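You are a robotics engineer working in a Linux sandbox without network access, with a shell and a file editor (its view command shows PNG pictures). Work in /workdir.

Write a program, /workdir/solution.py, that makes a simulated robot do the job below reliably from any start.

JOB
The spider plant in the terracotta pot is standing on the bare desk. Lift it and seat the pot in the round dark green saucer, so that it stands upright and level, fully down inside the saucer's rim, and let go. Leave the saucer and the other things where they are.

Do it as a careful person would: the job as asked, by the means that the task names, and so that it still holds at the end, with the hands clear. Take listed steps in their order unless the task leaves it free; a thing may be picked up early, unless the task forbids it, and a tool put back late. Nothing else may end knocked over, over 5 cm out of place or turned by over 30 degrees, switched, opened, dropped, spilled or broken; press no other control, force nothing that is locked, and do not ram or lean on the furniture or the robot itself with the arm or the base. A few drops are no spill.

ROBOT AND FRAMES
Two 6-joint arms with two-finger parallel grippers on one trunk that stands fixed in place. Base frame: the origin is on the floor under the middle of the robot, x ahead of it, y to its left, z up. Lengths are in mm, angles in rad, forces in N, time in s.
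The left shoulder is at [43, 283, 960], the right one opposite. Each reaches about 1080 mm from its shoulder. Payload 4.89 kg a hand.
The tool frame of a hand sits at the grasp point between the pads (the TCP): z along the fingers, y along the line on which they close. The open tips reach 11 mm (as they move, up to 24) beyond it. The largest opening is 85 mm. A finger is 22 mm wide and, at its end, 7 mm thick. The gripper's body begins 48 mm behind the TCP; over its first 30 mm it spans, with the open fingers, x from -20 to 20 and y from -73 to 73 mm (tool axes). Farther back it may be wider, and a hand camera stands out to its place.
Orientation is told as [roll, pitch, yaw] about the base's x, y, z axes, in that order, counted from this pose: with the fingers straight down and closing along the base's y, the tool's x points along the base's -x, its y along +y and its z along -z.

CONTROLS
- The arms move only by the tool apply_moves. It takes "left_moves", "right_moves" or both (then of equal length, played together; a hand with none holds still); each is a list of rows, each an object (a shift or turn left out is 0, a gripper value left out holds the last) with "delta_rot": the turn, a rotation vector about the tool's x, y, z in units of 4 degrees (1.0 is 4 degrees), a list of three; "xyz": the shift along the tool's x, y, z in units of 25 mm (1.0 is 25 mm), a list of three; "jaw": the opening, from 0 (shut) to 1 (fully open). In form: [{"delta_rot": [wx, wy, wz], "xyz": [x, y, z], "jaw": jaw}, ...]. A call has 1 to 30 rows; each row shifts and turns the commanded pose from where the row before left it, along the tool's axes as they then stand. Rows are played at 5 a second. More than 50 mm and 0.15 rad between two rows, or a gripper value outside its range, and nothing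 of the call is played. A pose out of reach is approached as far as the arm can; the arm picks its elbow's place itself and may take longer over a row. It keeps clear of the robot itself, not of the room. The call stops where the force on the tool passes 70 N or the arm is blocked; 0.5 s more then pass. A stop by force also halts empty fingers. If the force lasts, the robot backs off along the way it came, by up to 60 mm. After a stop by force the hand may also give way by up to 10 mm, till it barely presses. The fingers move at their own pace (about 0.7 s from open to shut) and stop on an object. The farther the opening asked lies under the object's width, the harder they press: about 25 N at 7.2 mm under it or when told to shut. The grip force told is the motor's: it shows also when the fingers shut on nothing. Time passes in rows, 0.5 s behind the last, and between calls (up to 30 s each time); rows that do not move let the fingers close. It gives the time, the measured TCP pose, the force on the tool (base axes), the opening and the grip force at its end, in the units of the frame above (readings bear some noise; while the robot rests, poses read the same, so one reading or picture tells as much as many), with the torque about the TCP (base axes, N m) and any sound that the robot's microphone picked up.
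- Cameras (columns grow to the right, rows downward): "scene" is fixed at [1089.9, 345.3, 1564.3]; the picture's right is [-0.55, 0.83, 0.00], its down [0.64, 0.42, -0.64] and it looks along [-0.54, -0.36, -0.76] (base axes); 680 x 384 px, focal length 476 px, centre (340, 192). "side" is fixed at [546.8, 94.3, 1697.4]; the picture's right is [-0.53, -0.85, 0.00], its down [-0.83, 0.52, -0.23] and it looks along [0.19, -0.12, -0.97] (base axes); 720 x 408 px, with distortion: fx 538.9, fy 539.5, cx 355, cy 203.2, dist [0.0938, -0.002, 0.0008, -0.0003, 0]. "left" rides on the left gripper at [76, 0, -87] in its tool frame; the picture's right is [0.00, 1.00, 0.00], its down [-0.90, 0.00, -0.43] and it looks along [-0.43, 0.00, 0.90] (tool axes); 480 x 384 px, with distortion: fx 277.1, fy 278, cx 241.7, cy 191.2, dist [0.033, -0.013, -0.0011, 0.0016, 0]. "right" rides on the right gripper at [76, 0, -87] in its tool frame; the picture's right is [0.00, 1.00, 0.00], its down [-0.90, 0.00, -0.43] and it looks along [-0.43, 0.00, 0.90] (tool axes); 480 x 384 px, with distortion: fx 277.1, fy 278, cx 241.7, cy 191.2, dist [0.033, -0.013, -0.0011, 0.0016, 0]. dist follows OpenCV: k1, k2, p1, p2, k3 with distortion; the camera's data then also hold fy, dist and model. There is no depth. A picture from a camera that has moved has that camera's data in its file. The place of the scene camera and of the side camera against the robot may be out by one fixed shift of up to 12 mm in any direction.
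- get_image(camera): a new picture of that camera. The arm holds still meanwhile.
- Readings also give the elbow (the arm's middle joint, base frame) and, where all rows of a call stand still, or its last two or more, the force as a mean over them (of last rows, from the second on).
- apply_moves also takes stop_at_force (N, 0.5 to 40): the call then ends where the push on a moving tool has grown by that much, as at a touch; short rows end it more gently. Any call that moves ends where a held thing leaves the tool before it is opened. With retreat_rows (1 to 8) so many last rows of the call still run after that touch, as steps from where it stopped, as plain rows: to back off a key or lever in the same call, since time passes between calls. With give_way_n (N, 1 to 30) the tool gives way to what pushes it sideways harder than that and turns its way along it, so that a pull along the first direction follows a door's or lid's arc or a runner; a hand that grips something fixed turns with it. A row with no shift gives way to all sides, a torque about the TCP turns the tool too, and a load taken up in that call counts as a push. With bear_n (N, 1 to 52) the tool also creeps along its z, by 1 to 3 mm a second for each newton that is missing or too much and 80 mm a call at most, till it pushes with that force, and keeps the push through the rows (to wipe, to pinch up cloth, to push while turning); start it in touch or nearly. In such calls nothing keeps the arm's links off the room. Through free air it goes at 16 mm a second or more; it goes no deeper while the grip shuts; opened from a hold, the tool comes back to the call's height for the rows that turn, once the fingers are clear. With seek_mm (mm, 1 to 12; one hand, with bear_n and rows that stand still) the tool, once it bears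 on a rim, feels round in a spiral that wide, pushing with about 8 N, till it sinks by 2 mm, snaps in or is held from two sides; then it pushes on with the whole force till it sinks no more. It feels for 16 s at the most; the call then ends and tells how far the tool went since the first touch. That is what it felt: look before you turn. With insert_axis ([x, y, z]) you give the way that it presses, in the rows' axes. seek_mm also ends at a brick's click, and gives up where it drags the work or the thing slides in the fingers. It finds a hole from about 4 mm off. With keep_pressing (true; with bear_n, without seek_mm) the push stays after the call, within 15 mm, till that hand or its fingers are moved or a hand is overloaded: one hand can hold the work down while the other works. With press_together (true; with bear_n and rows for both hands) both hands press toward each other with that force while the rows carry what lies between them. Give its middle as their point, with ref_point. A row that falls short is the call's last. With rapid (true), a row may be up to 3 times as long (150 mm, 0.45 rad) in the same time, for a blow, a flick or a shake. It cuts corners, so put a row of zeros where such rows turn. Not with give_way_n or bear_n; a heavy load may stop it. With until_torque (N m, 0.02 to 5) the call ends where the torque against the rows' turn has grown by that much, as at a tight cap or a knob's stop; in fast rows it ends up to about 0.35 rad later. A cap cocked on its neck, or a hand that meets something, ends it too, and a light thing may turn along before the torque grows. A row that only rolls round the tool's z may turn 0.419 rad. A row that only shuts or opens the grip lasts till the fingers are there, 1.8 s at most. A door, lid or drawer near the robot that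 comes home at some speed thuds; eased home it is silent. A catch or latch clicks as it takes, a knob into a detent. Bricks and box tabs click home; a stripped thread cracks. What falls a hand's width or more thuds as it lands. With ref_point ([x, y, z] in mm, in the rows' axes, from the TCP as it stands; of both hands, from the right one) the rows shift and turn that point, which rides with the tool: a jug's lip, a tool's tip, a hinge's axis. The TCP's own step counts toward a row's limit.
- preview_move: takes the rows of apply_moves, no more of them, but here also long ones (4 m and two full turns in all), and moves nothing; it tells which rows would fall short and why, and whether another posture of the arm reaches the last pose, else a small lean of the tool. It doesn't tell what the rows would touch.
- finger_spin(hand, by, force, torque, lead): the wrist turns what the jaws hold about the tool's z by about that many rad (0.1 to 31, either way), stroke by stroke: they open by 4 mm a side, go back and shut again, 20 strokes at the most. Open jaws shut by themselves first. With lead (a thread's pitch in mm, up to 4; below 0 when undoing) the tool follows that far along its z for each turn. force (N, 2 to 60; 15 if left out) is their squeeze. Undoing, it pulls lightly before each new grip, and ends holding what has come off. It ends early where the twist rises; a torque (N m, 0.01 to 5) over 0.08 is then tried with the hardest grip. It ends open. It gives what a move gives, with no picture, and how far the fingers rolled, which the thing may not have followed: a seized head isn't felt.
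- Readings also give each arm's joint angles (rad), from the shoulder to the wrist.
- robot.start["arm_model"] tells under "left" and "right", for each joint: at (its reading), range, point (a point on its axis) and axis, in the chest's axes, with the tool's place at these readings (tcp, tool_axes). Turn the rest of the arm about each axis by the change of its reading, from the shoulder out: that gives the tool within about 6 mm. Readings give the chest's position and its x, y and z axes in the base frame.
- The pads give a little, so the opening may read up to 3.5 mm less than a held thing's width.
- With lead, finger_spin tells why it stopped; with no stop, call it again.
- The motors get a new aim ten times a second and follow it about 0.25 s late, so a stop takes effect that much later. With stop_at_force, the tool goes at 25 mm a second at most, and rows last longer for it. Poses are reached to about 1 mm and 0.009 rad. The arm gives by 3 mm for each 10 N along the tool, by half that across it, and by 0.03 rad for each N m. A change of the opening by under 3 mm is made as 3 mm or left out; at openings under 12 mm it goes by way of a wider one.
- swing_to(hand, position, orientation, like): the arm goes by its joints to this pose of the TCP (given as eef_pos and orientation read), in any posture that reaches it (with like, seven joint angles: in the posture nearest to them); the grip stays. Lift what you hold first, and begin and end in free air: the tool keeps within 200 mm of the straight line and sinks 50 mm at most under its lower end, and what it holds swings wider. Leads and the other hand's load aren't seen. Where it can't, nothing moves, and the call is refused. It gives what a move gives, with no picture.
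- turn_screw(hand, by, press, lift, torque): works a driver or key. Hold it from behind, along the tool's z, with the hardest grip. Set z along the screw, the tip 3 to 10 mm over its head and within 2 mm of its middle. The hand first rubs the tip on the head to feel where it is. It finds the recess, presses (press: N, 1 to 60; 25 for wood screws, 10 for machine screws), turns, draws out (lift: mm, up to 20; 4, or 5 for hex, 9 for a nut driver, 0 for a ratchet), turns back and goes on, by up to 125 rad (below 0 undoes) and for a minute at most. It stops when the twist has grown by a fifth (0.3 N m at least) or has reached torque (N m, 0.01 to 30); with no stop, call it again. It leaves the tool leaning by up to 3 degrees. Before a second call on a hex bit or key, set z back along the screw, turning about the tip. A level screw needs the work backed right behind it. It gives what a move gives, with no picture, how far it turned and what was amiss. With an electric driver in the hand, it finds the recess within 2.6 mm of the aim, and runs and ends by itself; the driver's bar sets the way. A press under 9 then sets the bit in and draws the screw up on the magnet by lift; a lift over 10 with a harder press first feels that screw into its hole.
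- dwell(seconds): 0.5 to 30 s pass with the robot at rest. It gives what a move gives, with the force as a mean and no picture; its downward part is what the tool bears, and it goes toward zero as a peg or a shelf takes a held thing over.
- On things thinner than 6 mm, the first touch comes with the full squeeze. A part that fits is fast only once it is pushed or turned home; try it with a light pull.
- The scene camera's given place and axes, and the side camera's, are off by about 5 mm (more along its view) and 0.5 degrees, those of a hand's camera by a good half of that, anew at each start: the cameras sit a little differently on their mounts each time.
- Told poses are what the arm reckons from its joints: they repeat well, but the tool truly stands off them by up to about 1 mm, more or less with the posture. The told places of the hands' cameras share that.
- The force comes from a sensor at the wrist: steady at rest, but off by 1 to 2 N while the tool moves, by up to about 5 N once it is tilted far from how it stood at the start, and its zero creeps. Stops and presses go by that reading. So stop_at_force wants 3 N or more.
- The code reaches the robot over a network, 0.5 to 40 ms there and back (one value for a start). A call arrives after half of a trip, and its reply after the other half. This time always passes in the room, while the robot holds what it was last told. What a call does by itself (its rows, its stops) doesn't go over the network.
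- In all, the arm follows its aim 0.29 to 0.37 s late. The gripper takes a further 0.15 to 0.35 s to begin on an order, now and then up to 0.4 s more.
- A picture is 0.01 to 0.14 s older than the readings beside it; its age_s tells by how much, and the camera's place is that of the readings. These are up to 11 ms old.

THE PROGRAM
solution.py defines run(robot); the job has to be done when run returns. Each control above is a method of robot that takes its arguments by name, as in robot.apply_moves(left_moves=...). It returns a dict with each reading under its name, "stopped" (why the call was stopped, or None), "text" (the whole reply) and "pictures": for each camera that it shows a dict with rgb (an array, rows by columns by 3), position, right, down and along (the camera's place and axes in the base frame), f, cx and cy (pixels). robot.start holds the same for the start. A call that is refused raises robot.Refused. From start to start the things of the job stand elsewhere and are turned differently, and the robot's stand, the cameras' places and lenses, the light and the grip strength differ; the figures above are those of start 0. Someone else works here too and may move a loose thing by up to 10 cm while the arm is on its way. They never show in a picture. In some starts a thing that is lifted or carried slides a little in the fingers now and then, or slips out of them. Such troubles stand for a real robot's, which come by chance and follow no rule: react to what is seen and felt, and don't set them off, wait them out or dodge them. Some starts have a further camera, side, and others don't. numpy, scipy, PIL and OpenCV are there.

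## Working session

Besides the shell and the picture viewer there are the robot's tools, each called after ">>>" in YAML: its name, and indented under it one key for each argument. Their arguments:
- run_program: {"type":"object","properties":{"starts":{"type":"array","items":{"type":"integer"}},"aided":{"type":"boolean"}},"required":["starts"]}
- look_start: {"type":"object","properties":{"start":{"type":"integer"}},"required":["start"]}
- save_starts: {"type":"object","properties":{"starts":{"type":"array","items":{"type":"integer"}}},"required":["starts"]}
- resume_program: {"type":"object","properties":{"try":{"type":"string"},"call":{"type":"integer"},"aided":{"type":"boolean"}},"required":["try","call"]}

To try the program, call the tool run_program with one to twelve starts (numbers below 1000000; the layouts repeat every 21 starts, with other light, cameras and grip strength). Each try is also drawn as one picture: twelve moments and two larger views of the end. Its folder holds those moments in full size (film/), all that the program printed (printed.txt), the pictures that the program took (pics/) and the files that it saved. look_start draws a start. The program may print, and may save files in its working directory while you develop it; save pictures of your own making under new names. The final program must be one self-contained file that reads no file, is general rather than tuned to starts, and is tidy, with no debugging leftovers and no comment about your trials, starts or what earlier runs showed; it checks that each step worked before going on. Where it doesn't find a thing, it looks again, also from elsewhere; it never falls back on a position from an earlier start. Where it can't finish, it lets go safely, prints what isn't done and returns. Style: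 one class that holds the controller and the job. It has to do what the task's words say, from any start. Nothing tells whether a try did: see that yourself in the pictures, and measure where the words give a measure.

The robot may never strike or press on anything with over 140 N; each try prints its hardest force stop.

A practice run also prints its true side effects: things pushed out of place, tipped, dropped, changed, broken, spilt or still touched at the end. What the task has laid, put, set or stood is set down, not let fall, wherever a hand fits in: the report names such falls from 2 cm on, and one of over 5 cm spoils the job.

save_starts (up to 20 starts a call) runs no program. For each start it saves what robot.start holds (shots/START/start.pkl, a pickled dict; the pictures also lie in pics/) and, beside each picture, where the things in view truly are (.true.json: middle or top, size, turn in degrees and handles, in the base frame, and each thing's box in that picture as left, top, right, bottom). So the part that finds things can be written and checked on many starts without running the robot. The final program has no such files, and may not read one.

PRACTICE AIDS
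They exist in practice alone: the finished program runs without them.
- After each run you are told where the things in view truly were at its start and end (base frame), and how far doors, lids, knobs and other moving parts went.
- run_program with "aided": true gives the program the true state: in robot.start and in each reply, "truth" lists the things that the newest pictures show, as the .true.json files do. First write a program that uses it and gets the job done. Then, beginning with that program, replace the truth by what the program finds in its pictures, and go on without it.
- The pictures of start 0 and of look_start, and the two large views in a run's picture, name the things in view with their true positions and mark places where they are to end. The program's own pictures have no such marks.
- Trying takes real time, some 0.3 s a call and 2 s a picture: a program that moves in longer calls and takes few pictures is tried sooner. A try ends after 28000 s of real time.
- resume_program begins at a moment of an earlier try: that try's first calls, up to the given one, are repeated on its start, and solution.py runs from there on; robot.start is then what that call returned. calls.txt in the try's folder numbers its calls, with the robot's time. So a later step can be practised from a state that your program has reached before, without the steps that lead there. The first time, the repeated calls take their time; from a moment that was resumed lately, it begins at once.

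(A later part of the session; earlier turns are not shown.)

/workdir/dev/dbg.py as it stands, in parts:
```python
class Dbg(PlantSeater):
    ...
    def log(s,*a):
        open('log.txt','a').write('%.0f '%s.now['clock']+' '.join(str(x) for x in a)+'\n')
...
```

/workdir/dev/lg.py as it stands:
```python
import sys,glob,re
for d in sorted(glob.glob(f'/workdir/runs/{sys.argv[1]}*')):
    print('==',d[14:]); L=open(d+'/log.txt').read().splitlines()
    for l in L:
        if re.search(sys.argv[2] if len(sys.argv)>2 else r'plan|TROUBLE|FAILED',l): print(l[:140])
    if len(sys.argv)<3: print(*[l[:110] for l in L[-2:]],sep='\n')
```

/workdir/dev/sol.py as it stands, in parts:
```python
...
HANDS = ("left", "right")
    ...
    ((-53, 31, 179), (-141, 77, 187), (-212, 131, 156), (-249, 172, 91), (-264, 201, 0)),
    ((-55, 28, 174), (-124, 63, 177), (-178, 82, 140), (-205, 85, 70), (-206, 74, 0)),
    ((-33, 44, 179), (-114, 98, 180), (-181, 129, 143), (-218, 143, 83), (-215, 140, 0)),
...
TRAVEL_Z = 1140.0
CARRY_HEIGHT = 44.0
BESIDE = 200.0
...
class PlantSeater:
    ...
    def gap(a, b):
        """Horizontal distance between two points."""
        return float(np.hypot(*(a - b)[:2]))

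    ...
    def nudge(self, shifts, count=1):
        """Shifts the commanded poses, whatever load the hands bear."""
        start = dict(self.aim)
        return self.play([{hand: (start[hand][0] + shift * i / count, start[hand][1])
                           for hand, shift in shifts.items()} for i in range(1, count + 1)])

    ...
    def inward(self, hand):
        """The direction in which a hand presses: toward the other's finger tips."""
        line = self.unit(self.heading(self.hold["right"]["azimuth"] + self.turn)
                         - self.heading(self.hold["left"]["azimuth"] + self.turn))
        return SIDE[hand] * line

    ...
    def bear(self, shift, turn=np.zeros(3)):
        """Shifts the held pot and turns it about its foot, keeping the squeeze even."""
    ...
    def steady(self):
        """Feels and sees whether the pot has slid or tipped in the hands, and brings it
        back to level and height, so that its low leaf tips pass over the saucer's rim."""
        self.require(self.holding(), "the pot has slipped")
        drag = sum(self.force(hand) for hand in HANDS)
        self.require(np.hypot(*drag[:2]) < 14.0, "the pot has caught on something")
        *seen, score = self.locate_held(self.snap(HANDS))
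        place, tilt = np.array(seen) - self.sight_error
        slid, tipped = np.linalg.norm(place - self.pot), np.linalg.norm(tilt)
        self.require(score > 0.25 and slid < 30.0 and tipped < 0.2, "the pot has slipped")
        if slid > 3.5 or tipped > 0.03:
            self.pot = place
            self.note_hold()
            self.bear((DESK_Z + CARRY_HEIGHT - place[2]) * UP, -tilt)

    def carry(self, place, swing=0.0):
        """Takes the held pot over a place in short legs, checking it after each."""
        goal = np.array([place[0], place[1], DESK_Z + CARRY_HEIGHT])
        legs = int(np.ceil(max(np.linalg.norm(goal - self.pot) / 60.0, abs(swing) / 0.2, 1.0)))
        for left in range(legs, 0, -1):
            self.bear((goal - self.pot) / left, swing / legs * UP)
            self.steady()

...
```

>>> run_program:
  starts: [34,26,27,29,30,31]
  aided: true

```text
start 34: the program ran to its end; ended at 118 s after 115 calls; force stops 0; side effects: none; picture: runs/015_start34/film.png
truly, at the start (base frame, mm): spider plant middle [800.0, 271.0, 846.0], turned -16.0 degrees; saucer top [799.0, -309.0, 754.0], turned 88.0 degrees; spider plant leaf seven middle [690.0, 222.0, 958.0], turned to 0.3 degrees (shut -50.0, open 12.0); spider plant leaf eight middle [740.0, 200.0, 971.0], turned to 0.4 degrees (shut -50.0, open 12.0); spider plant leaf nine middle [753.0, 200.0, 985.0], turned to 0.3 degrees (shut -50.0, open 12.0); spider plant leaf one middle [603.0, 115.0, 942.0], turned to 0.1 degrees (shut -50.0, open 12.0); spider plant leaf ten middle [815.0, 272.0, 1021.0], turned to 0.2 degrees (shut -50.0, open 12.0); spider plant leaf twenty-one middle [779.0, 304.0, 938.0], turned to 0.2 degrees (shut -50.0, open 12.0);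 spider plant leaf eleven middle [822.0, 298.0, 1016.0], turned to 0.2 degrees (shut -50.0, open 12.0); spider plant leaf nineteen middle [797.0, 282.0, 949.0], turned to 0.2 degrees (shut -50.0, open 12.0); spider plant leaf six middle [649.0, 145.0, 881.0], turned to 0.2 degrees (shut -50.0, open 12.0); spider plant leaf five middle [629.0, 139.0, 878.0], turned to 0.2 degrees (shut -50.0, open 12.0); long dead leaf middle [709.0, 178.0, 853.0], turned -16.0 degrees; spider plant leaf four middle [642.0, 144.0, 876.0], turned to 0.3 degrees (shut -50.0, open 12.0); spider plant leaf two middle [627.0, 115.0, 883.0], turned to 0.3 degrees (shut -50.0, open 12.0); spider plant leaf three middle [681.0, 133.0, 887.0], turned to 0.3 degrees (shut -50.0, open 12.0)
truly, at the end (base frame, mm): spider plant middle [803.0, -314.0, 850.0], turned -5.0 degrees; spider plant leaf eleven middle [819.0, -283.0, 1021.0], turned to -0.1 degrees (shut -50.0, open 12.0); spider plant leaf nine middle [771.0, -393.0, 989.0], turned to 0.0 degrees (shut -50.0, open 12.0); spider plant leaf eight middle [759.0, -396.0, 976.0], turned to 0.1 degrees (shut -50.0, open 12.0); spider plant leaf ten middle [818.0, -310.0, 1025.0], turned to -0.0 degrees (shut -50.0, open 12.0); spider plant leaf seven middle [705.0, -384.0, 963.0], turned to 0.0 degrees (shut -50.0, open 12.0); spider plant leaf one middle [642.0, -506.0, 946.0], turned to -0.1 degrees (shut -50.0, open 12.0); spider plant leaf twelve middle [869.0, -355.0, 991.0], turned to -0.1 degrees (shut -50.0, open 12.0); spider plant leaf fifteen middle [886.0, -422.0, 934.0], turned to 0.0 degrees (shut -50.0, open 12.0); spider plant leaf three middle [712.0, -474.0, 899.0], turned to -3.6 degrees (shut -50.0, open 12.0); thin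 dead leaf middle [824.0, -422.0, 875.0], turned -5.0 degrees; spider plant leaf twenty-one middle [776.0, -286.0, 943.0], turned to -0.1 degrees (shut -50.0, open 12.0); spider plant leaf twenty middle [814.0, -289.0, 942.0], turned to -0.1 degrees (shut -50.0, open 12.0); spider plant leaf nineteen middle [798.0, -304.0, 954.0], turned to -0.0 degrees (shut -50.0, open 12.0); long dead leaf middle [733.0, -423.0, 858.0], turned -5.0 degrees; spider plant leaf sixteen middle [836.0, -460.0, 890.0], turned to 0.0 degrees (shut -50.0, open 12.0)
truly, parts that move: spider plant leaf seven turns from -50 (shut) to 12 (open) degrees: 0.3 at the start, 0 to 0.3 on the way, 0 at the end; spider plant leaf eight turns from -50 (shut) to 12 (open) degrees: 0.4 at the start, 0.1 to 0.4 on the way, 0.1 at the end; spider plant leaf nine turns from -50 (shut) to 12 (open) degrees: 0.3 at the start, 0 to 0.3 on the way, 0 at the end; spider plant leaf one turns from -50 (shut) to 12 (open) degrees: 0.1 at the start, -0.1 to 0.1 on the way, -0.1 at the end; spider plant leaf ten turns from -50 (shut) to 12 (open) degrees: 0.2 at the start, -0 to 0.2 on the way, -0 at the end; spider plant leaf twenty-one turns from -50 (shut) to 12 (open) degrees: 0.2 at the start, -0.1 to 0.2 on the way, -0.1 at the end; spider plant leaf eleven turns from -50 (shut) to 12 (open) degrees: 0.2 at the start, -0.1 to 0.2 on the way, -0.1 at the end; spider plant leaf nineteen turns from -50 (shut) to 12 (open) degrees: 0.2 at the start, -0 to 0.2 on the way, -0 at the end
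The pot sits in the saucer.

start 26: the program ran to its end; ended at 112 s after 115 calls; force stops 0; side effects: none; picture: runs/015_start26/film.png
truly, at the start (base frame, mm): spider plant middle [801.0, 249.0, 846.0], turned -90.0 degrees; saucer top [763.0, -315.0, 754.0], turned 125.0 degrees; spider plant leaf nine middle [720.0, 275.0, 985.0], turned to 0.2 degrees (shut -50.0, open 12.0); spider plant leaf eight middle [716.0, 287.0, 971.0], turned to 0.4 degrees (shut -50.0, open 12.0); spider plant leaf seven middle [723.0, 342.0, 958.0], turned to 0.3 degrees (shut -50.0, open 12.0); spider plant leaf ten middle [807.0, 235.0, 1021.0], turned to 0.1 degrees (shut -50.0, open 12.0); spider plant leaf twelve middle [766.0, 181.0, 987.0], turned to 0.2 degrees (shut -50.0, open 12.0); spider plant leaf nineteen middle [811.0, 256.0, 949.0], turned to 0.2 degrees (shut -50.0, open 12.0); thin dead leaf middle [696.0, 220.0, 871.0], turned -90.0 degrees; spider plant leaf thirteen middle [791.0, 188.0, 969.0], turned to 0.2 degrees (shut -50.0, open 12.0); spider plant leaf eleven middle [834.0, 236.0, 1016.0], turned to 0.1 degrees (shut -50.0, open 12.0); long dead leaf middle [686.0, 310.0, 853.0], turned -90.0 degrees; spider plant leaf fifteen middle [701.0, 158.0, 930.0], turned to 0.3 degrees (shut -50.0, open 12.0); spider plant leaf twenty-one middle [827.0, 279.0, 938.0], turned to 0.2 degrees (shut -50.0, open 12.0); spider plant leaf twenty middle [827.0, 241.0, 938.0], turned to 0.2 degrees (shut -50.0, open 12.0); spider plant leaf fourteen middle [802.0, 182.0, 947.0], turned to 0.2 degrees (shut -50.0, open 12.0)
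truly, at the end (base frame, mm): spider plant middle [759.0, -315.0, 850.0], turned -88.0 degrees; saucer top [762.0, -316.0, 754.0], turned 126.0 degrees; spider plant leaf twelve middle [726.0, -385.0, 991.0], turned to -0.1 degrees (shut -50.0, open 12.0); spider plant leaf thirteen middle [751.0, -377.0, 973.0], turned to -0.0 degrees (shut -50.0, open 12.0); spider plant leaf ten middle [765.0, -328.0, 1025.0], turned to -0.0 degrees (shut -50.0, open 12.0); spider plant leaf eleven middle [792.0, -327.0, 1021.0], turned to -0.1 degrees (shut -50.0, open 12.0); spider plant leaf fourteen middle [763.0, -382.0, 951.0], turned to -0.0 degrees (shut -50.0, open 12.0); spider plant leaf seven middle [677.0, -226.0, 963.0], turned to -0.0 degrees (shut -50.0, open 12.0); spider plant leaf fifteen middle [662.0, -410.0, 934.0], turned to 0.0 degrees (shut -50.0, open 12.0); spider plant leaf nine middle [677.0, -293.0, 989.0], turned to 0.0 degrees (shut -50.0, open 12.0); spider plant leaf twenty-one middle [784.0, -284.0, 943.0], turned to -0.1 degrees (shut -50.0, open 12.0); spider plant leaf eight middle [673.0, -281.0, 976.0], turned to 0.1 degrees (shut -50.0, open 12.0); spider plant leaf nineteen middle [768.0, -308.0, 954.0], turned to -0.0 degrees (shut -50.0, open 12.0); spider plant leaf twenty middle [785.0, -322.0, 942.0], turned to -0.1 degrees (shut -50.0, open 12.0); spider plant leaf eighteen middle [618.0, -391.0, 895.0], turned to -0.0 degrees (shut -50.0, open 12.0); thin dead leaf middle [655.0, -349.0, 875.0], turned -88.0 degrees
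truly, parts that move: spider plant leaf nine turns from -50 (shut) to 12 (open) degrees: 0.2 at the start, 0 to 0.2 on the way, 0 at the end; spider plant leaf eight turns from -50 (shut) to 12 (open) degrees: 0.4 at the start, 0.1 to 0.4 on the way, 0.1 at the end; spider plant leaf seven turns from -50 (shut) to 12 (open) degrees: 0.3 at the start, 0 to 0.3 on the way, -0 at the end; spider plant leaf ten turns from -50 (shut) to 12 (open) degrees: 0.1 at the start, -0 to 0.1 on the way, -0 at the end; spider plant leaf twelve turns from -50 (shut) to 12 (open) degrees: 0.2 at the start, -0.1 to 0.2 on the way, -0.1 at the end; spider plant leaf nineteen turns from -50 (shut) to 12 (open) degrees: 0.2 at the start, 0 to 0.2 on the way, -0 at the end; spider plant leaf thirteen turns from -50 (shut) to 12 (open) degrees: 0.2 at the start, 0 to 0.2 on the way, -0 at the end; spider plant leaf eleven turns from -50 (shut) to 12 (open) degrees: 0.1 at the start, -0.1 to 0.1 on the way, -0.1 at the end
The pot sits in the saucer.

start 27: the program ran to its end; ended at 119 s after 111 calls; force stops 0; side effects: none; picture: runs/015_start27/film.png
truly, at the start (base frame, mm): spider plant middle [803.0, 163.0, 846.0], turned -74.0 degrees; saucer top [778.0, -392.0, 754.0], turned -100.0 degrees; spider plant leaf nine middle [718.0, 164.0, 985.0], turned to 0.2 degrees (shut -50.0, open 12.0); spider plant leaf eight middle [711.0, 175.0, 971.0], turned to 0.4 degrees (shut -50.0, open 12.0); spider plant leaf seven middle [702.0, 230.0, 958.0], turned to 0.3 degrees (shut -50.0, open 12.0); long dead leaf middle [676.0, 189.0, 853.0], turned -74.0 degrees; thin dead leaf middle [710.0, 105.0, 871.0], turned -74.0 degrees; spider plant leaf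 three middle [623.0, 190.0, 887.0], turned to 0.3 degrees (shut -50.0, open 12.0); spider plant leaf one middle [566.0, 245.0, 942.0], turned to 0.1 degrees (shut -50.0, open 12.0); spider plant leaf sixteen middle [678.0, 79.0, 886.0], turned to 0.3 degrees (shut -50.0, open 12.0); spider plant leaf twelve middle [789.0, 87.0, 987.0], turned to 0.2 degrees (shut -50.0, open 12.0); withered leaf end middle [662.0, 164.0, 868.0], turned to -0.0 degrees (shut -60.0, open 60.0); spider plant leaf fifteen middle [732.0, 47.0, 930.0], turned to 0.3 degrees (shut -50.0, open 12.0); spider plant leaf seventeen middle [667.0, 68.0, 881.0], turned to 0.3 degrees (shut -50.0, open 12.0); spider plant leaf eighteen middle [685.0, 55.0, 891.0], turned to 0.3 degrees (shut -50.0, open 12.0); spider plant leaf six middle [616.0, 222.0, 881.0], turned to 0.2 degrees (shut -50.0, open 12.0)
truly, at the end (base frame, mm): spider plant middle [776.0, -395.0, 850.0], turned -72.0 degrees; spider plant leaf twelve middle [763.0, -471.0, 991.0], turned to -0.1 degrees (shut -50.0, open 12.0); spider plant leaf ten middle [785.0, -407.0, 1025.0], turned to -0.0 degrees (shut -50.0, open 12.0); spider plant leaf thirteen middle [785.0, -457.0, 973.0], turned to -0.0 degrees (shut -50.0, open 12.0); spider plant leaf eleven middle [810.0, -398.0, 1021.0], turned to -0.1 degrees (shut -50.0, open 12.0); spider plant leaf fourteen middle [797.0, -459.0, 951.0], turned to -0.0 degrees (shut -50.0, open 12.0); spider plant leaf fifteen middle [708.0, -513.0, 934.0], turned to 0.0 degrees (shut -50.0, open 12.0); spider plant leaf nine middle [690.0, -396.0, 989.0], turned to 0.0 degrees (shut -50.0, open 12.0); spider plant leaf seven middle [673.0, -331.0, 963.0], turned to -0.0 degrees (shut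 -50.0, open 12.0); spider plant leaf eight middle [683.0, -386.0, 976.0], turned to 0.1 degrees (shut -50.0, open 12.0); spider plant leaf nineteen middle [783.0, -386.0, 954.0], turned to -0.0 degrees (shut -50.0, open 12.0); spider plant leaf twenty middle [803.0, -395.0, 942.0], turned to -0.1 degrees (shut -50.0, open 12.0); spider plant leaf twenty-one middle [791.0, -359.0, 943.0], turned to -0.1 degrees (shut -50.0, open 12.0); thin dead leaf middle [684.0, -456.0, 875.0], turned -72.0 degrees; spider plant leaf eighteen middle [661.0, -506.0, 896.0], turned to -0.0 degrees (shut -50.0, open 12.0); spider plant leaf sixteen middle [653.0, -482.0, 890.0], turned to -0.0 degrees (shut -50.0, open 12.0)
truly, parts that move: spider plant leaf nine turns from -50 (shut) to 12 (open) degrees: 0.2 at the start, 0 to 0.2 on the way, 0 at the end; spider plant leaf eight turns from -50 (shut) to 12 (open) degrees: 0.4 at the start, 0.1 to 0.4 on the way, 0.1 at the end; spider plant leaf seven turns from -50 (shut) to 12 (open) degrees: 0.3 at the start, 0 to 0.3 on the way, -0 at the end; spider plant leaf three turns from -50 (shut) to 12 (open) degrees: 0.3 at the start, 0.3 to 0.3 on the way, 0.3 at the end; spider plant leaf one turns from -50 (shut) to 12 (open) degrees: 0.1 at the start, 0.1 to 0.1 on the way, 0.1 at the end; spider plant leaf sixteen turns from -50 (shut) to 12 (open) degrees: 0.3 at the start, 0 to 0.3 on the way, -0 at the end; spider plant leaf twelve turns from -50 (shut) to 12 (open) degrees: 0.2 at the start, -0.1 to 0.2 on the way, -0.1 at the end; withered leaf end turns from -60 (shut) to 60 (open) degrees: -0 at the start, -0 to -0 on the way, -0 at the end
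The pot sits in the saucer.

start 29: the program ran to its end; ended at 117 s after 108 calls; force stops 0; side effects: none; picture: runs/015_start29/film.png
truly, at the start (base frame, mm): spider plant middle [851.0, 199.0, 846.0], turned -90.0 degrees; saucer top [771.0, -286.0, 754.0], turned -154.0 degrees; plant saucer middle [771.0, -286.0, 760.0], turned -154.0 degrees; spider plant leaf one middle [646.0, 344.0, 942.0], turned to 0.1 degrees (shut -50.0, open 12.0); spider plant leaf two middle [653.0, 322.0, 883.0], turned to 0.3 degrees (shut -50.0, open 12.0); spider plant leaf five middle [676.0, 327.0, 878.0], turned to 0.2 degrees (shut -50.0, open 12.0); spider plant leaf four middle [684.0, 316.0, 876.0], turned to 0.3 degrees (shut -50.0, open 12.0); spider plant leaf fifteen middle [751.0, 108.0, 930.0], turned to 0.3 degrees (shut -50.0, open 12.0); spider plant leaf six middle [688.0, 309.0, 881.0], turned to 0.2 degrees (shut -50.0, open 12.0); spider plant leaf twelve middle [816.0, 131.0, 987.0], turned to 0.2 degrees (shut -50.0, open 12.0)
truly, at the end (base frame, mm): spider plant middle [767.0, -287.0, 850.0], turned -88.0 degrees; saucer top [770.0, -286.0, 754.0], turned -153.0 degrees; spider plant leaf twelve middle [734.0, -357.0, 991.0], turned to -0.1 degrees (shut -50.0, open 12.0); spider plant leaf thirteen middle [759.0, -349.0, 973.0], turned to -0.0 degrees (shut -50.0, open 12.0); spider plant leaf ten middle [772.0, -301.0, 1025.0], turned to -0.0 degrees (shut -50.0, open 12.0); spider plant leaf eleven middle [799.0, -300.0, 1021.0], turned to -0.1 degrees (shut -50.0, open 12.0); spider plant leaf seven middle [685.0, -197.0, 963.0], turned to -0.0 degrees (shut -50.0, open 12.0); spider plant leaf fourteen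 middle [770.0, -354.0, 951.0], turned to -0.0 degrees (shut -50.0, open 12.0); spider plant leaf fifteen middle [669.0, -381.0, 934.0], turned to 0.0 degrees (shut -50.0, open 12.0); spider plant leaf nine middle [685.0, -265.0, 989.0], turned to 0.0 degrees (shut -50.0, open 12.0); spider plant leaf eight middle [681.0, -252.0, 976.0], turned to 0.1 degrees (shut -50.0, open 12.0); spider plant leaf twenty-one middle [792.0, -257.0, 943.0], turned to -0.1 degrees (shut -50.0, open 12.0); spider plant leaf nineteen middle [776.0, -281.0, 954.0], turned to -0.0 degrees (shut -50.0, open 12.0); spider plant leaf twenty middle [793.0, -294.0, 942.0], turned to -0.1 degrees (shut -50.0, open 12.0); spider plant leaf eighteen middle [626.0, -362.0, 896.0], turned to -0.0 degrees (shut -50.0, open 12.0); thin dead leaf middle [662.0, -320.0, 875.0], turned -88.0 degrees
truly, parts that move: spider plant leaf one turns from -50 (shut) to 12 (open) degrees: 0.1 at the start, 0.1 to 0.1 on the way, 0.1 at the end; spider plant leaf two turns from -50 (shut) to 12 (open) degrees: 0.3 at the start, 0.3 to 0.3 on the way, 0.3 at the end; spider plant leaf five turns from -50 (shut) to 12 (open) degrees: 0.2 at the start, 0.2 to 0.2 on the way, 0.2 at the end; spider plant leaf four turns from -50 (shut) to 12 (open) degrees: 0.3 at the start, 0.3 to 0.3 on the way, 0.3 at the end; spider plant leaf fifteen turns from -50 (shut) to 12 (open) degrees: 0.3 at the start, 0 to 0.3 on the way, 0 at the end; spider plant leaf six turns from -50 (shut) to 12 (open) degrees: 0.2 at the start, 0.2 to 0.2 on the way, 0.2 at the end; spider plant leaf twelve turns from -50 (shut) to 12 (open) degrees: 0.2 at the start, -0.1 to 0.2 on the way, -0.1 at the end; spider plant leaf nine turns from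 -50 (shut) to 12 (open) degrees: 0.2 at the start, 0 to 0.2 on the way, 0 at the end
The pot sits in the saucer.

start 30: the program ran to its end; ended at 115 s after 102 calls; force stops 0; side effects: none; picture: runs/015_start30/film.png
truly, at the start (base frame, mm): spider plant middle [799.0, 100.0, 846.0], turned -72.0 degrees; saucer top [809.0, -282.0, 754.0], turned 157.0 degrees; spider plant leaf one middle [559.0, 174.0, 942.0], turned to 0.1 degrees (shut -50.0, open 12.0); spider plant leaf seven middle [696.0, 163.0, 958.0], turned to 0.3 degrees (shut -50.0, open 12.0); spider plant leaf eight middle [707.0, 109.0, 971.0], turned to 0.4 degrees (shut -50.0, open 12.0); spider plant leaf nine middle [714.0, 98.0, 985.0], turned to 0.2 degrees (shut -50.0, open 12.0); spider plant leaf two middle [572.0, 155.0, 883.0], turned to 0.3 degrees (shut -50.0, open 12.0); spider plant leaf three middle [618.0, 121.0, 887.0], turned to 0.3 degrees (shut -50.0, open 12.0); spider plant leaf five middle [593.0, 167.0, 878.0], turned to 0.2 degrees (shut -50.0, open 12.0); spider plant leaf six middle [610.0, 153.0, 881.0], turned to 0.2 degrees (shut -50.0, open 12.0); long dead leaf middle [671.0, 122.0, 853.0], turned -72.0 degrees; spider plant leaf four middle [604.0, 158.0, 876.0], turned to 0.3 degrees (shut -50.0, open 12.0); withered leaf end middle [658.0, 96.0, 868.0], turned to -0.0 degrees (shut -60.0, open 60.0); thin dead leaf middle [708.0, 39.0, 871.0], turned -72.0 degrees; spider plant leaf ten middle [809.0, 88.0, 1021.0], turned to 0.1 degrees (shut -50.0, open 12.0); spider plant leaf sixteen middle [677.0, 12.0, 886.0], turned to 0.3 degrees (shut -50.0, open 12.0)
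truly, at the end (base frame, mm): spider plant middle [807.0, -277.0, 850.0], turned -71.0 degrees; saucer top [809.0, -282.0, 754.0], turned 157.0 degrees; spider plant leaf twelve middle [796.0, -353.0, 991.0], turned to -0.1 degrees (shut -50.0, open 12.0); spider plant leaf ten middle [816.0, -288.0, 1025.0], turned to -0.0 degrees (shut -50.0, open 12.0); spider plant leaf thirteen middle [817.0, -338.0, 973.0], turned to -0.0 degrees (shut -50.0, open 12.0); spider plant leaf eleven middle [842.0, -279.0, 1021.0], turned to -0.1 degrees (shut -50.0, open 12.0); spider plant leaf fourteen middle [829.0, -340.0, 951.0], turned to -0.0 degrees (shut -50.0, open 12.0); spider plant leaf fifteen middle [741.0, -396.0, 934.0], turned to 0.0 degrees (shut -50.0, open 12.0); spider plant leaf nine middle [722.0, -279.0, 989.0], turned to 0.0 degrees (shut -50.0, open 12.0); spider plant leaf seven middle [703.0, -215.0, 963.0], turned to 0.0 degrees (shut -50.0, open 12.0); spider plant leaf nineteen middle [814.0, -268.0, 954.0], turned to -0.0 degrees (shut -50.0, open 12.0); spider plant leaf twenty-one middle [822.0, -241.0, 943.0], turned to -0.1 degrees (shut -50.0, open 12.0); spider plant leaf eight middle [714.0, -269.0, 976.0], turned to 0.1 degrees (shut -50.0, open 12.0); spider plant leaf twenty middle [834.0, -276.0, 942.0], turned to -0.1 degrees (shut -50.0, open 12.0); thin dead leaf middle [717.0, -339.0, 875.0], turned -71.0 degrees; spider plant leaf eighteen middle [694.0, -390.0, 895.0], turned to -0.0 degrees (shut -50.0, open 12.0)
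truly, parts that move: spider plant leaf one turns from -50 (shut) to 12 (open) degrees: 0.1 at the start, 0.1 to 0.1 on the way, 0.1 at the end; spider plant leaf seven turns from -50 (shut) to 12 (open) degrees: 0.3 at the start, 0 to 0.3 on the way, 0 at the end; spider plant leaf eight turns from -50 (shut) to 12 (open) degrees: 0.4 at the start, 0.1 to 0.4 on the way, 0.1 at the end; spider plant leaf nine turns from -50 (shut) to 12 (open) degrees: 0.2 at the start, 0 to 0.2 on the way, 0 at the end; spider plant leaf two turns from -50 (shut) to 12 (open) degrees: 0.3 at the start, 0.3 to 0.3 on the way, 0.3 at the end; spider plant leaf three turns from -50 (shut) to 12 (open) degrees: 0.3 at the start, 0.3 to 0.3 on the way, 0.3 at the end; spider plant leaf five turns from -50 (shut) to 12 (open) degrees: 0.2 at the start, 0.2 to 0.2 on the way, 0.2 at the end; spider plant leaf six turns from -50 (shut) to 12 (open) degrees: 0.2 at the start, 0.2 to 0.2 on the way, 0.2 at the end
The pot sits in the saucer.

start 31: the program ran to its end; ended at 117 s after 110 calls; force stops 0; side effects: none; picture: runs/015_start31/film.png
truly, at the start (base frame, mm): spider plant middle [735.0, 280.0, 846.0], turned -69.0 degrees; saucer top [749.0, -255.0, 754.0], turned -87.0 degrees; spider plant leaf one middle [492.0, 342.0, 942.0], turned to 0.1 degrees (shut -50.0, open 12.0); spider plant leaf five middle [526.0, 337.0, 878.0], turned to 0.2 degrees (shut -50.0, open 12.0); spider plant leaf two middle [506.0, 324.0, 883.0], turned to 0.3 degrees (shut -50.0, open 12.0); spider plant leaf four middle [538.0, 329.0, 876.0], turned to 0.3 degrees (shut -50.0, open 12.0); spider plant leaf six middle [544.0, 324.0, 881.0], turned to 0.2 degrees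 (shut -50.0, open 12.0); spider plant leaf seven middle [629.0, 338.0, 958.0], turned to 0.3 degrees (shut -50.0, open 12.0); spider plant leaf three middle [553.0, 292.0, 887.0], turned to 0.3 degrees (shut -50.0, open 12.0); plant saucer middle [749.0, -255.0, 760.0], turned -87.0 degrees; long dead leaf middle [606.0, 296.0, 853.0], turned -69.0 degrees; spider plant leaf fifteen middle [674.0, 159.0, 930.0], turned to 0.3 degrees (shut -50.0, open 12.0); spider plant leaf eighteen middle [627.0, 163.0, 891.0], turned to 0.3 degrees (shut -50.0, open 12.0); spider plant leaf eight middle [642.0, 285.0, 971.0], turned to 0.4 degrees (shut -50.0, open 12.0); spider plant leaf seventeen middle [607.0, 174.0, 881.0], turned to 0.3 degrees (shut -50.0, open 12.0); spider plant leaf nine middle [650.0, 274.0, 985.0], turned to 0.2 degrees (shut -50.0, open 12.0)
truly, at the end (base frame, mm): spider plant middle [748.0, -257.0, 850.0], turned -68.0 degrees; saucer top [749.0, -255.0, 754.0], turned -87.0 degrees; spider plant leaf twelve middle [741.0, -334.0, 991.0], turned to -0.1 degrees (shut -50.0, open 12.0); spider plant leaf thirteen middle [762.0, -318.0, 973.0], turned to -0.0 degrees (shut -50.0, open 12.0); spider plant leaf ten middle [758.0, -268.0, 1025.0], turned to -0.0 degrees (shut -50.0, open 12.0); spider plant leaf eleven middle [783.0, -257.0, 1021.0], turned to -0.1 degrees (shut -50.0, open 12.0); spider plant leaf fourteen middle [774.0, -319.0, 951.0], turned to -0.0 degrees (shut -50.0, open 12.0); spider plant leaf seven middle [640.0, -201.0, 963.0], turned to -0.0 degrees (shut -50.0, open 12.0); spider plant leaf fifteen middle [688.0, -379.0, 934.0], turned to 0.0 degrees (shut -50.0, open 12.0); spider plant leaf nine middle [663.0, -264.0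, 989.0], turned to 0.0 degrees (shut -50.0, open 12.0); spider plant leaf eight middle [655.0, -254.0, 976.0], turned to 0.1 degrees (shut -50.0, open 12.0); spider plant leaf twenty-one middle [761.0, -220.0, 943.0], turned to -0.1 degrees (shut -50.0, open 12.0); spider plant leaf nineteen middle [754.0, -248.0, 954.0], turned to -0.0 degrees (shut -50.0, open 12.0); spider plant leaf twenty middle [775.0, -255.0, 942.0], turned to -0.1 degrees (shut -50.0, open 12.0); spider plant leaf eighteen middle [641.0, -376.0, 896.0], turned to -0.0 degrees (shut -50.0, open 12.0); thin dead leaf middle [661.0, -324.0, 875.0], turned -68.0 degrees
truly, parts that move: spider plant leaf one turns from -50 (shut) to 12 (open) degrees: 0.1 at the start, 0.1 to 0.1 on the way, 0.1 at the end; spider plant leaf five turns from -50 (shut) to 12 (open) degrees: 0.2 at the start, 0.2 to 0.2 on the way, 0.2 at the end; spider plant leaf two turns from -50 (shut) to 12 (open) degrees: 0.3 at the start, 0.3 to 0.3 on the way, 0.3 at the end; spider plant leaf four turns from -50 (shut) to 12 (open) degrees: 0.3 at the start, 0.3 to 0.3 on the way, 0.3 at the end; spider plant leaf six turns from -50 (shut) to 12 (open) degrees: 0.2 at the start, 0.2 to 0.2 on the way, 0.2 at the end; spider plant leaf seven turns from -50 (shut) to 12 (open) degrees: 0.3 at the start, 0 to 0.3 on the way, -0 at the end; spider plant leaf three turns from -50 (shut) to 12 (open) degrees: 0.3 at the start, 0.3 to 0.3 on the way, 0.3 at the end; spider plant leaf fifteen turns from -50 (shut) to 12 (open) degrees: 0.3 at the start, 0 to 0.3 on the way, 0 at the end
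The pot sits in the saucer.
```

```bash
cd /workdir; python3 dev/lg.py 015_start34 'held|plan|locate saucer 2' | cut -c1-125;  grep bear runs/015_start34/log.txt | cut -c1-120 | awk 'NR%3==1' | head -9; for r in 26 27 29 30 31; do echo $r; grep held runs/015_start$r/log.txt | sed -n '2p;$p' | cut -c1-125; done
```

```text
== 015_start34
20 plan 7.4 sw15 | az74 [25, 15, 85, 0, 75] cl43 | az253 [25, 0, 0, -90, 75] cl20
63 held [803. 270. 748.] [-0.9 -0.8] 0.68 bel [799. 274. 750.] true [801.0, 272.0, 846.0] (750.0, 0, 75.0)
66 held [800. 276. 794.] [ 0.6 -0.2] 0.81 bel [800. 274. 794.] true [802.0, 272.0, 890.0] (794.0, 0, 75.0)
68 held [800. 221. 794.] [ 0.4 -0.1] 0.82 bel [800. 219. 794.] true [802.0, 217.0, 890.0] (794.0, 0, 76.0)
70 held [801. 165. 794.] [ 0.2 -0.2] 0.76 bel [800. 164. 794.] true [802.0, 162.0, 889.0] (793.0, 0, 77.0)
72 held [802. 110. 794.] [ 0.4 -0.5] 0.76 bel [801. 108. 794.] true [803.0, 106.0, 890.0] (793.0, 1, 79.0)
73 held [801.  55. 793.] [ 0.  -0.3] 0.78 bel [801.  53. 793.] true [803.0, 51.0, 889.0] (791.0, 1, 80.0)
75 held [802.  -2. 793.] [-0.2 -0.4] 0.77 bel [802.  -2. 794.] true [804.0, -4.0, 889.0] (791.0, 1, 81.0)
77 held [802. -58. 793.] [-0.3 -0.3] 0.74 bel [801. -58. 793.] true [804.0, -60.0, 889.0] (791.0, 1, 82.0)
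79 held [ 802. -112.  794.] [-0.1 -0. ] 0.75 bel [ 803. -112.  795.] true [805.0, -114.0, 890.0] (793.0, 1, 83.0)
79 locate saucer 2 [ 801.8 -309.1  750. ] 0.27 true [799.0, -309.0, 754.0] 
81 held [ 804. -164.  794.] [-0.6 -0.1] 0.77 bel [ 803. -162.  795.] true [805.0, -164.0, 890.0] (793.0, 1, 84.0)
83 held [ 804. -213.  794.] [-0.3 -0.3] 0.82 bel [ 803. -213.  795.] true [805.0, -214.0, 890.0] (793.0, 1, 84.0)
85 held [ 805. -263.  794.] [-0.3 -0.3] 0.83 bel [ 804. -263.  795.] true [806.0, -265.0, 890.0] (793.0, 1, 84.0)
87 held [ 804. -313.  793.] [-0.5 -0.1] 0.81 bel [ 803. -312.  794.] true [805.0, -314.0, 889.0] (792.0, 1, 84.0)
87 locate saucer 2 [ 799.7 -309.9  750. ] 0.69 true [799.0, -309.0, 754.0] 
108 locate saucer 2 [ 797.9 -307.3  750. ] 0.5 true [798.0, -309.0, 754.0] 
64 bear [799.7 273.9 759.2] t74 d [-1.6  0.3  3.4] push [41.6 42.3] load 25.2 net 1 T [1.3, 0.6] w [86.0, 0.0]
70 bear [800.1 163.6 794.1] t77 d [ 0.8 -0.3  0. ] push [40.1 38.1] load 25.4 net 3 T [1.1, 0.8] w [86.0, 0.0]
75 bear [801.5  -2.2 793.6] t81 d [ 1.2 -0.  -1.5] push [40.7 39.5] load 25.0 net 2 T [1.1, 0.9] w [86.0, 0.0]
81 bear [ 802.9 -162.3  794.7] t84 d [ 2.  -0.4 -0.6] push [43.5 42.3] load 24.5 net 2 T [1.0, 0.8] w [86.0, 0.0]
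87 bear [ 803.3 -312.3  793.9] t84 d [ 0.9  0.3 -1.3] push [42.6 41.3] load 25.0 net 2 T [1.1, 0.9] w [86.0, 0.0]
90 bear [ 803.5 -312.8  775.9] t84 d [0.4 0.4 0.6] push [42.7 41.9] load 24.3 net 2 T [1.1, 0.8] w [86.0, 0.0]
93 bear [ 803.3 -312.5  763.9] t84 d [-0.8  0.5  0.6] push [43.4 42.3] load 23.8 net 2 T [1.1, 0.9] w [86.0, 0.0]
96 bear [ 803.2 -312.7  755.1] t84 d [-0.3  0.2  0.1] push [42.9 41.2] load 23.3 net 2 T [1.1, 0.9] w [86.0, 0.0]
99 bear [ 803.5 -313.1  754.2] t84 d [-0.8  0.3  1.4] push [43.  41.4] load 5.0 net 2 T [1.1, 0.7] w [86.0, 0.0]
26
66 held [801. 249. 794.] [0.1 0.2] 1.35 bel [802. 249. 794.] true [802.0, 250.0, 890.0] (793.0, 0, 1.0)
85 held [ 757. -314.  794.] [0.2 0.8] 1.42 bel [ 759. -315.  794.] true [760.0, -315.0, 890.0] (793.0, 1, 1.0)
27
68 held [803. 163. 794.] [0.3 0.1] 1.46 bel [803. 163. 794.] true [804.0, 163.0, 890.0] (793.0, 0, 16.0)
88 held [ 776. -396.  794.] [-0.1  0. ] 1.51 bel [ 776. -396.  794.] true [777.0, -396.0, 890.0] (793.0, 0, 16.0)
29
72 held [852. 202. 794.] [0.2 0.2] 1.51 bel [852. 201. 794.] true [853.0, 200.0, 890.0] (793.0, 0, 1.0)
90 held [ 766. -286.  794.] [-0.2  0.2] 1.51 bel [ 766. -286.  794.] true [768.0, -288.0, 890.0] (793.0, 0, 0.0)
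30
70 held [801.  96. 794.] [0.  0.3] 1.51 bel [802.  96. 794.] true [801.0, 100.0, 890.0] (793.0, 0, 18.0)
84 held [ 808. -281.  794.] [-0.3 -0.1] 1.51 bel [ 808. -281.  794.] true [807.0, -278.0, 889.0] (793.0, 0, 18.0)
31
70 held [733. 280. 794.] [0.3 0.1] 1.36 bel [733. 279. 794.] true [736.0, 280.0, 890.0] (794.0, 0, 21.0)
90 held [ 745. -258.  793.] [-0.5  0. ] 1.48 bel [ 745. -258.  794.] true [749.0, -258.0, 889.0] (793.0, 0, 21.0)
```

View /workdir/runs/015_start34/film.png

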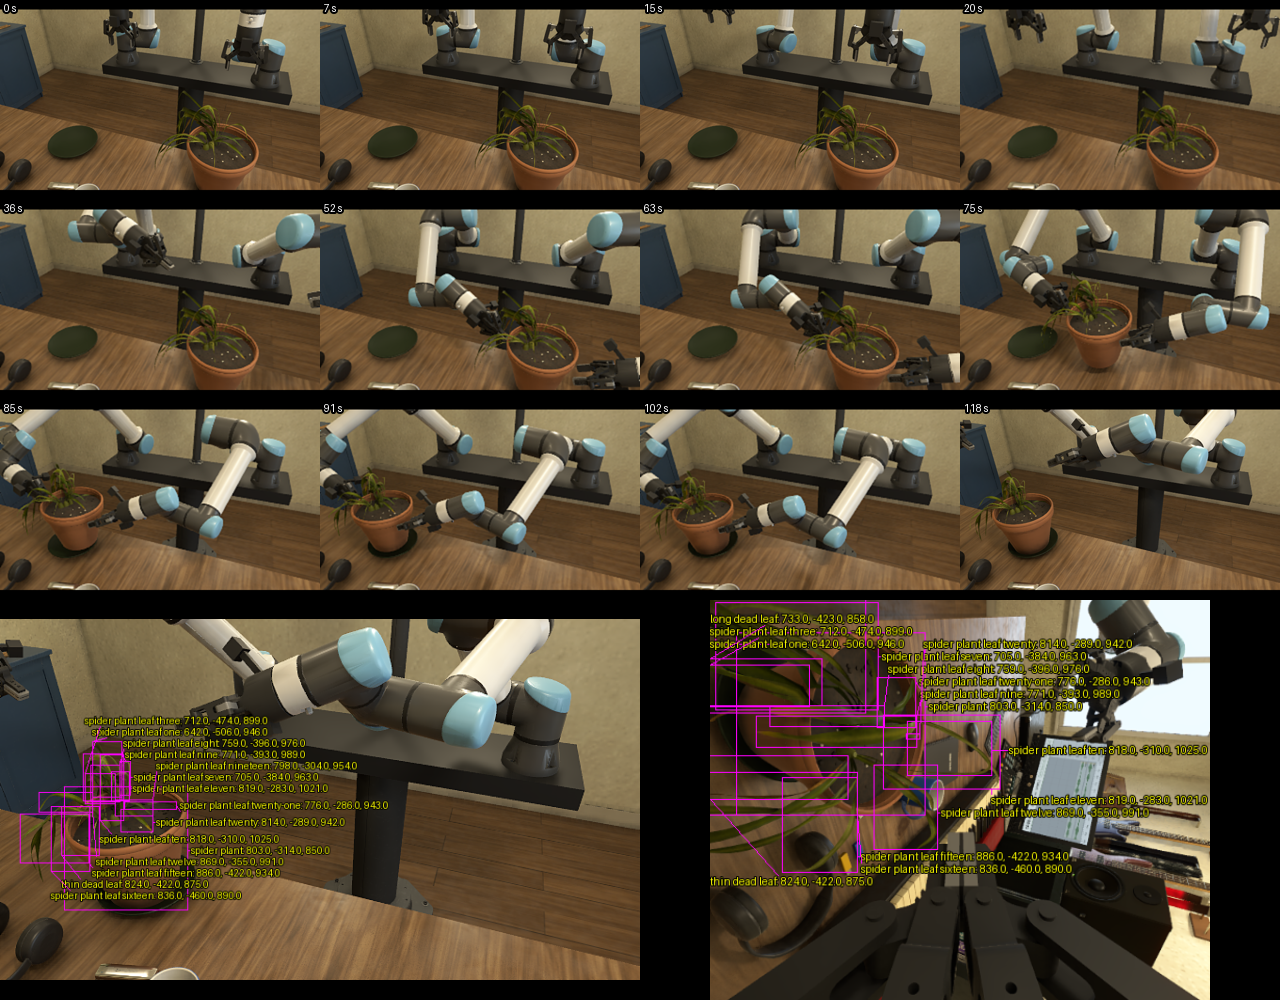

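```bash
cd /workdir; tail -n 12 runs/015_start34/calls.txt; ls runs/015_start34/film; ls runs/015_start34/pics | grep png | tail -n 4
```

```text
104 95.9 s apply_moves
105 96.8 s apply_moves
106 97.8 s apply_moves
107 98.7 s apply_moves
108 99.6 s apply_moves
109 100.5 s apply_moves
110 102.4 s apply_moves
111 103.8 s apply_moves
112 107.7 s apply_moves
113 107.7 s get_image
114 107.7 s get_image
115 117.9 s apply_moves
00_0s.png
01_7s.png
02_15s.png
03_20s.png
04_36s.png
05_52s.png
06_63s.png
07_75s.png
08_85s.png
09_91s.png
10_102s.png
11_118s.png
106_left.png
107_right.png
128_left.png
129_right.png
```

```bash
cd /workdir/dev; python3 - <<'E'
s=open('sol.py').read()
for a,b in(("CARRY_HEIGHT = 44.0","CARRY_HEIGHT = 46.0"),("np.linalg.norm(goal - self.pot) / 60.0","np.linalg.norm(goal - self.pot) / 45.0"),("slid > 3.5 or tipped > 0.03","slid > 3.0 or tipped > 0.022"),("(-205, 85, 70), (-206, 74, 0))","(-205, 85, 70), (-206, 74, -14))")):
    assert s.count(a)==1,a
    s=s.replace(a,b)
open('sol.py','w').write(s)
E
cat > inj.py <<'E'


class Inj(Dbg):
    MODES={(803,163):'A',(799,100):'B',(735,280):'C',(845,272):'D',(809,209):'E',(739,206):'F',(809,362):'G'}
    mode=None; done=False; checks=0
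    def survey(s):
        super().survey()
        if s.mode is None:
            s.mode=min(s.MODES.items(),key=lambda kv:np.hypot(*(s.pot[:2]-kv[0])))[1]; s.log('MODE',s.mode)
            if s.mode=='A': s.saucer=s.saucer+[30,95,0]
            if s.mode=='B': s.saucer=s.saucer+[-70,-70,0]
            if s.mode=='C': s.pot=s.pot+[40,-50,0]
    def check_pot(s):
        r=super().check_pot(); s.checks+=1
        if s.mode=='D' and s.checks==1: s.pot=s.pot+[10,95,0]
        return r
    def steady(s):
        if not s.done and (s.mode=='E' and s.gap(s.pot,s.saucer)<75 or s.mode=='F' and s.gap(s.pot,s.saucer)<380):
            s.done=True; s.log('DROP'); s.nudge({h:-22*s.inward(h) for h in HANDS})
        super().steady()
    def lower(s):
        if s.mode=='G' and not s.done:
            s.done=True; s.log('OFFSET'); s.bear(np.array([0,28.,0]))
        super().lower()
def run(robot):
    Inj(robot).run()
E
cd ..; cat dev/sol.py dev/dbg.py dev/inj.py > solution.py; python3 -c "
for l in(6,9,10,3,2,19,18): print(l,21*500+l)"
```

```text
6 10506
9 10509
10 10510
3 10503
2 10502
19 10519
18 10518
```

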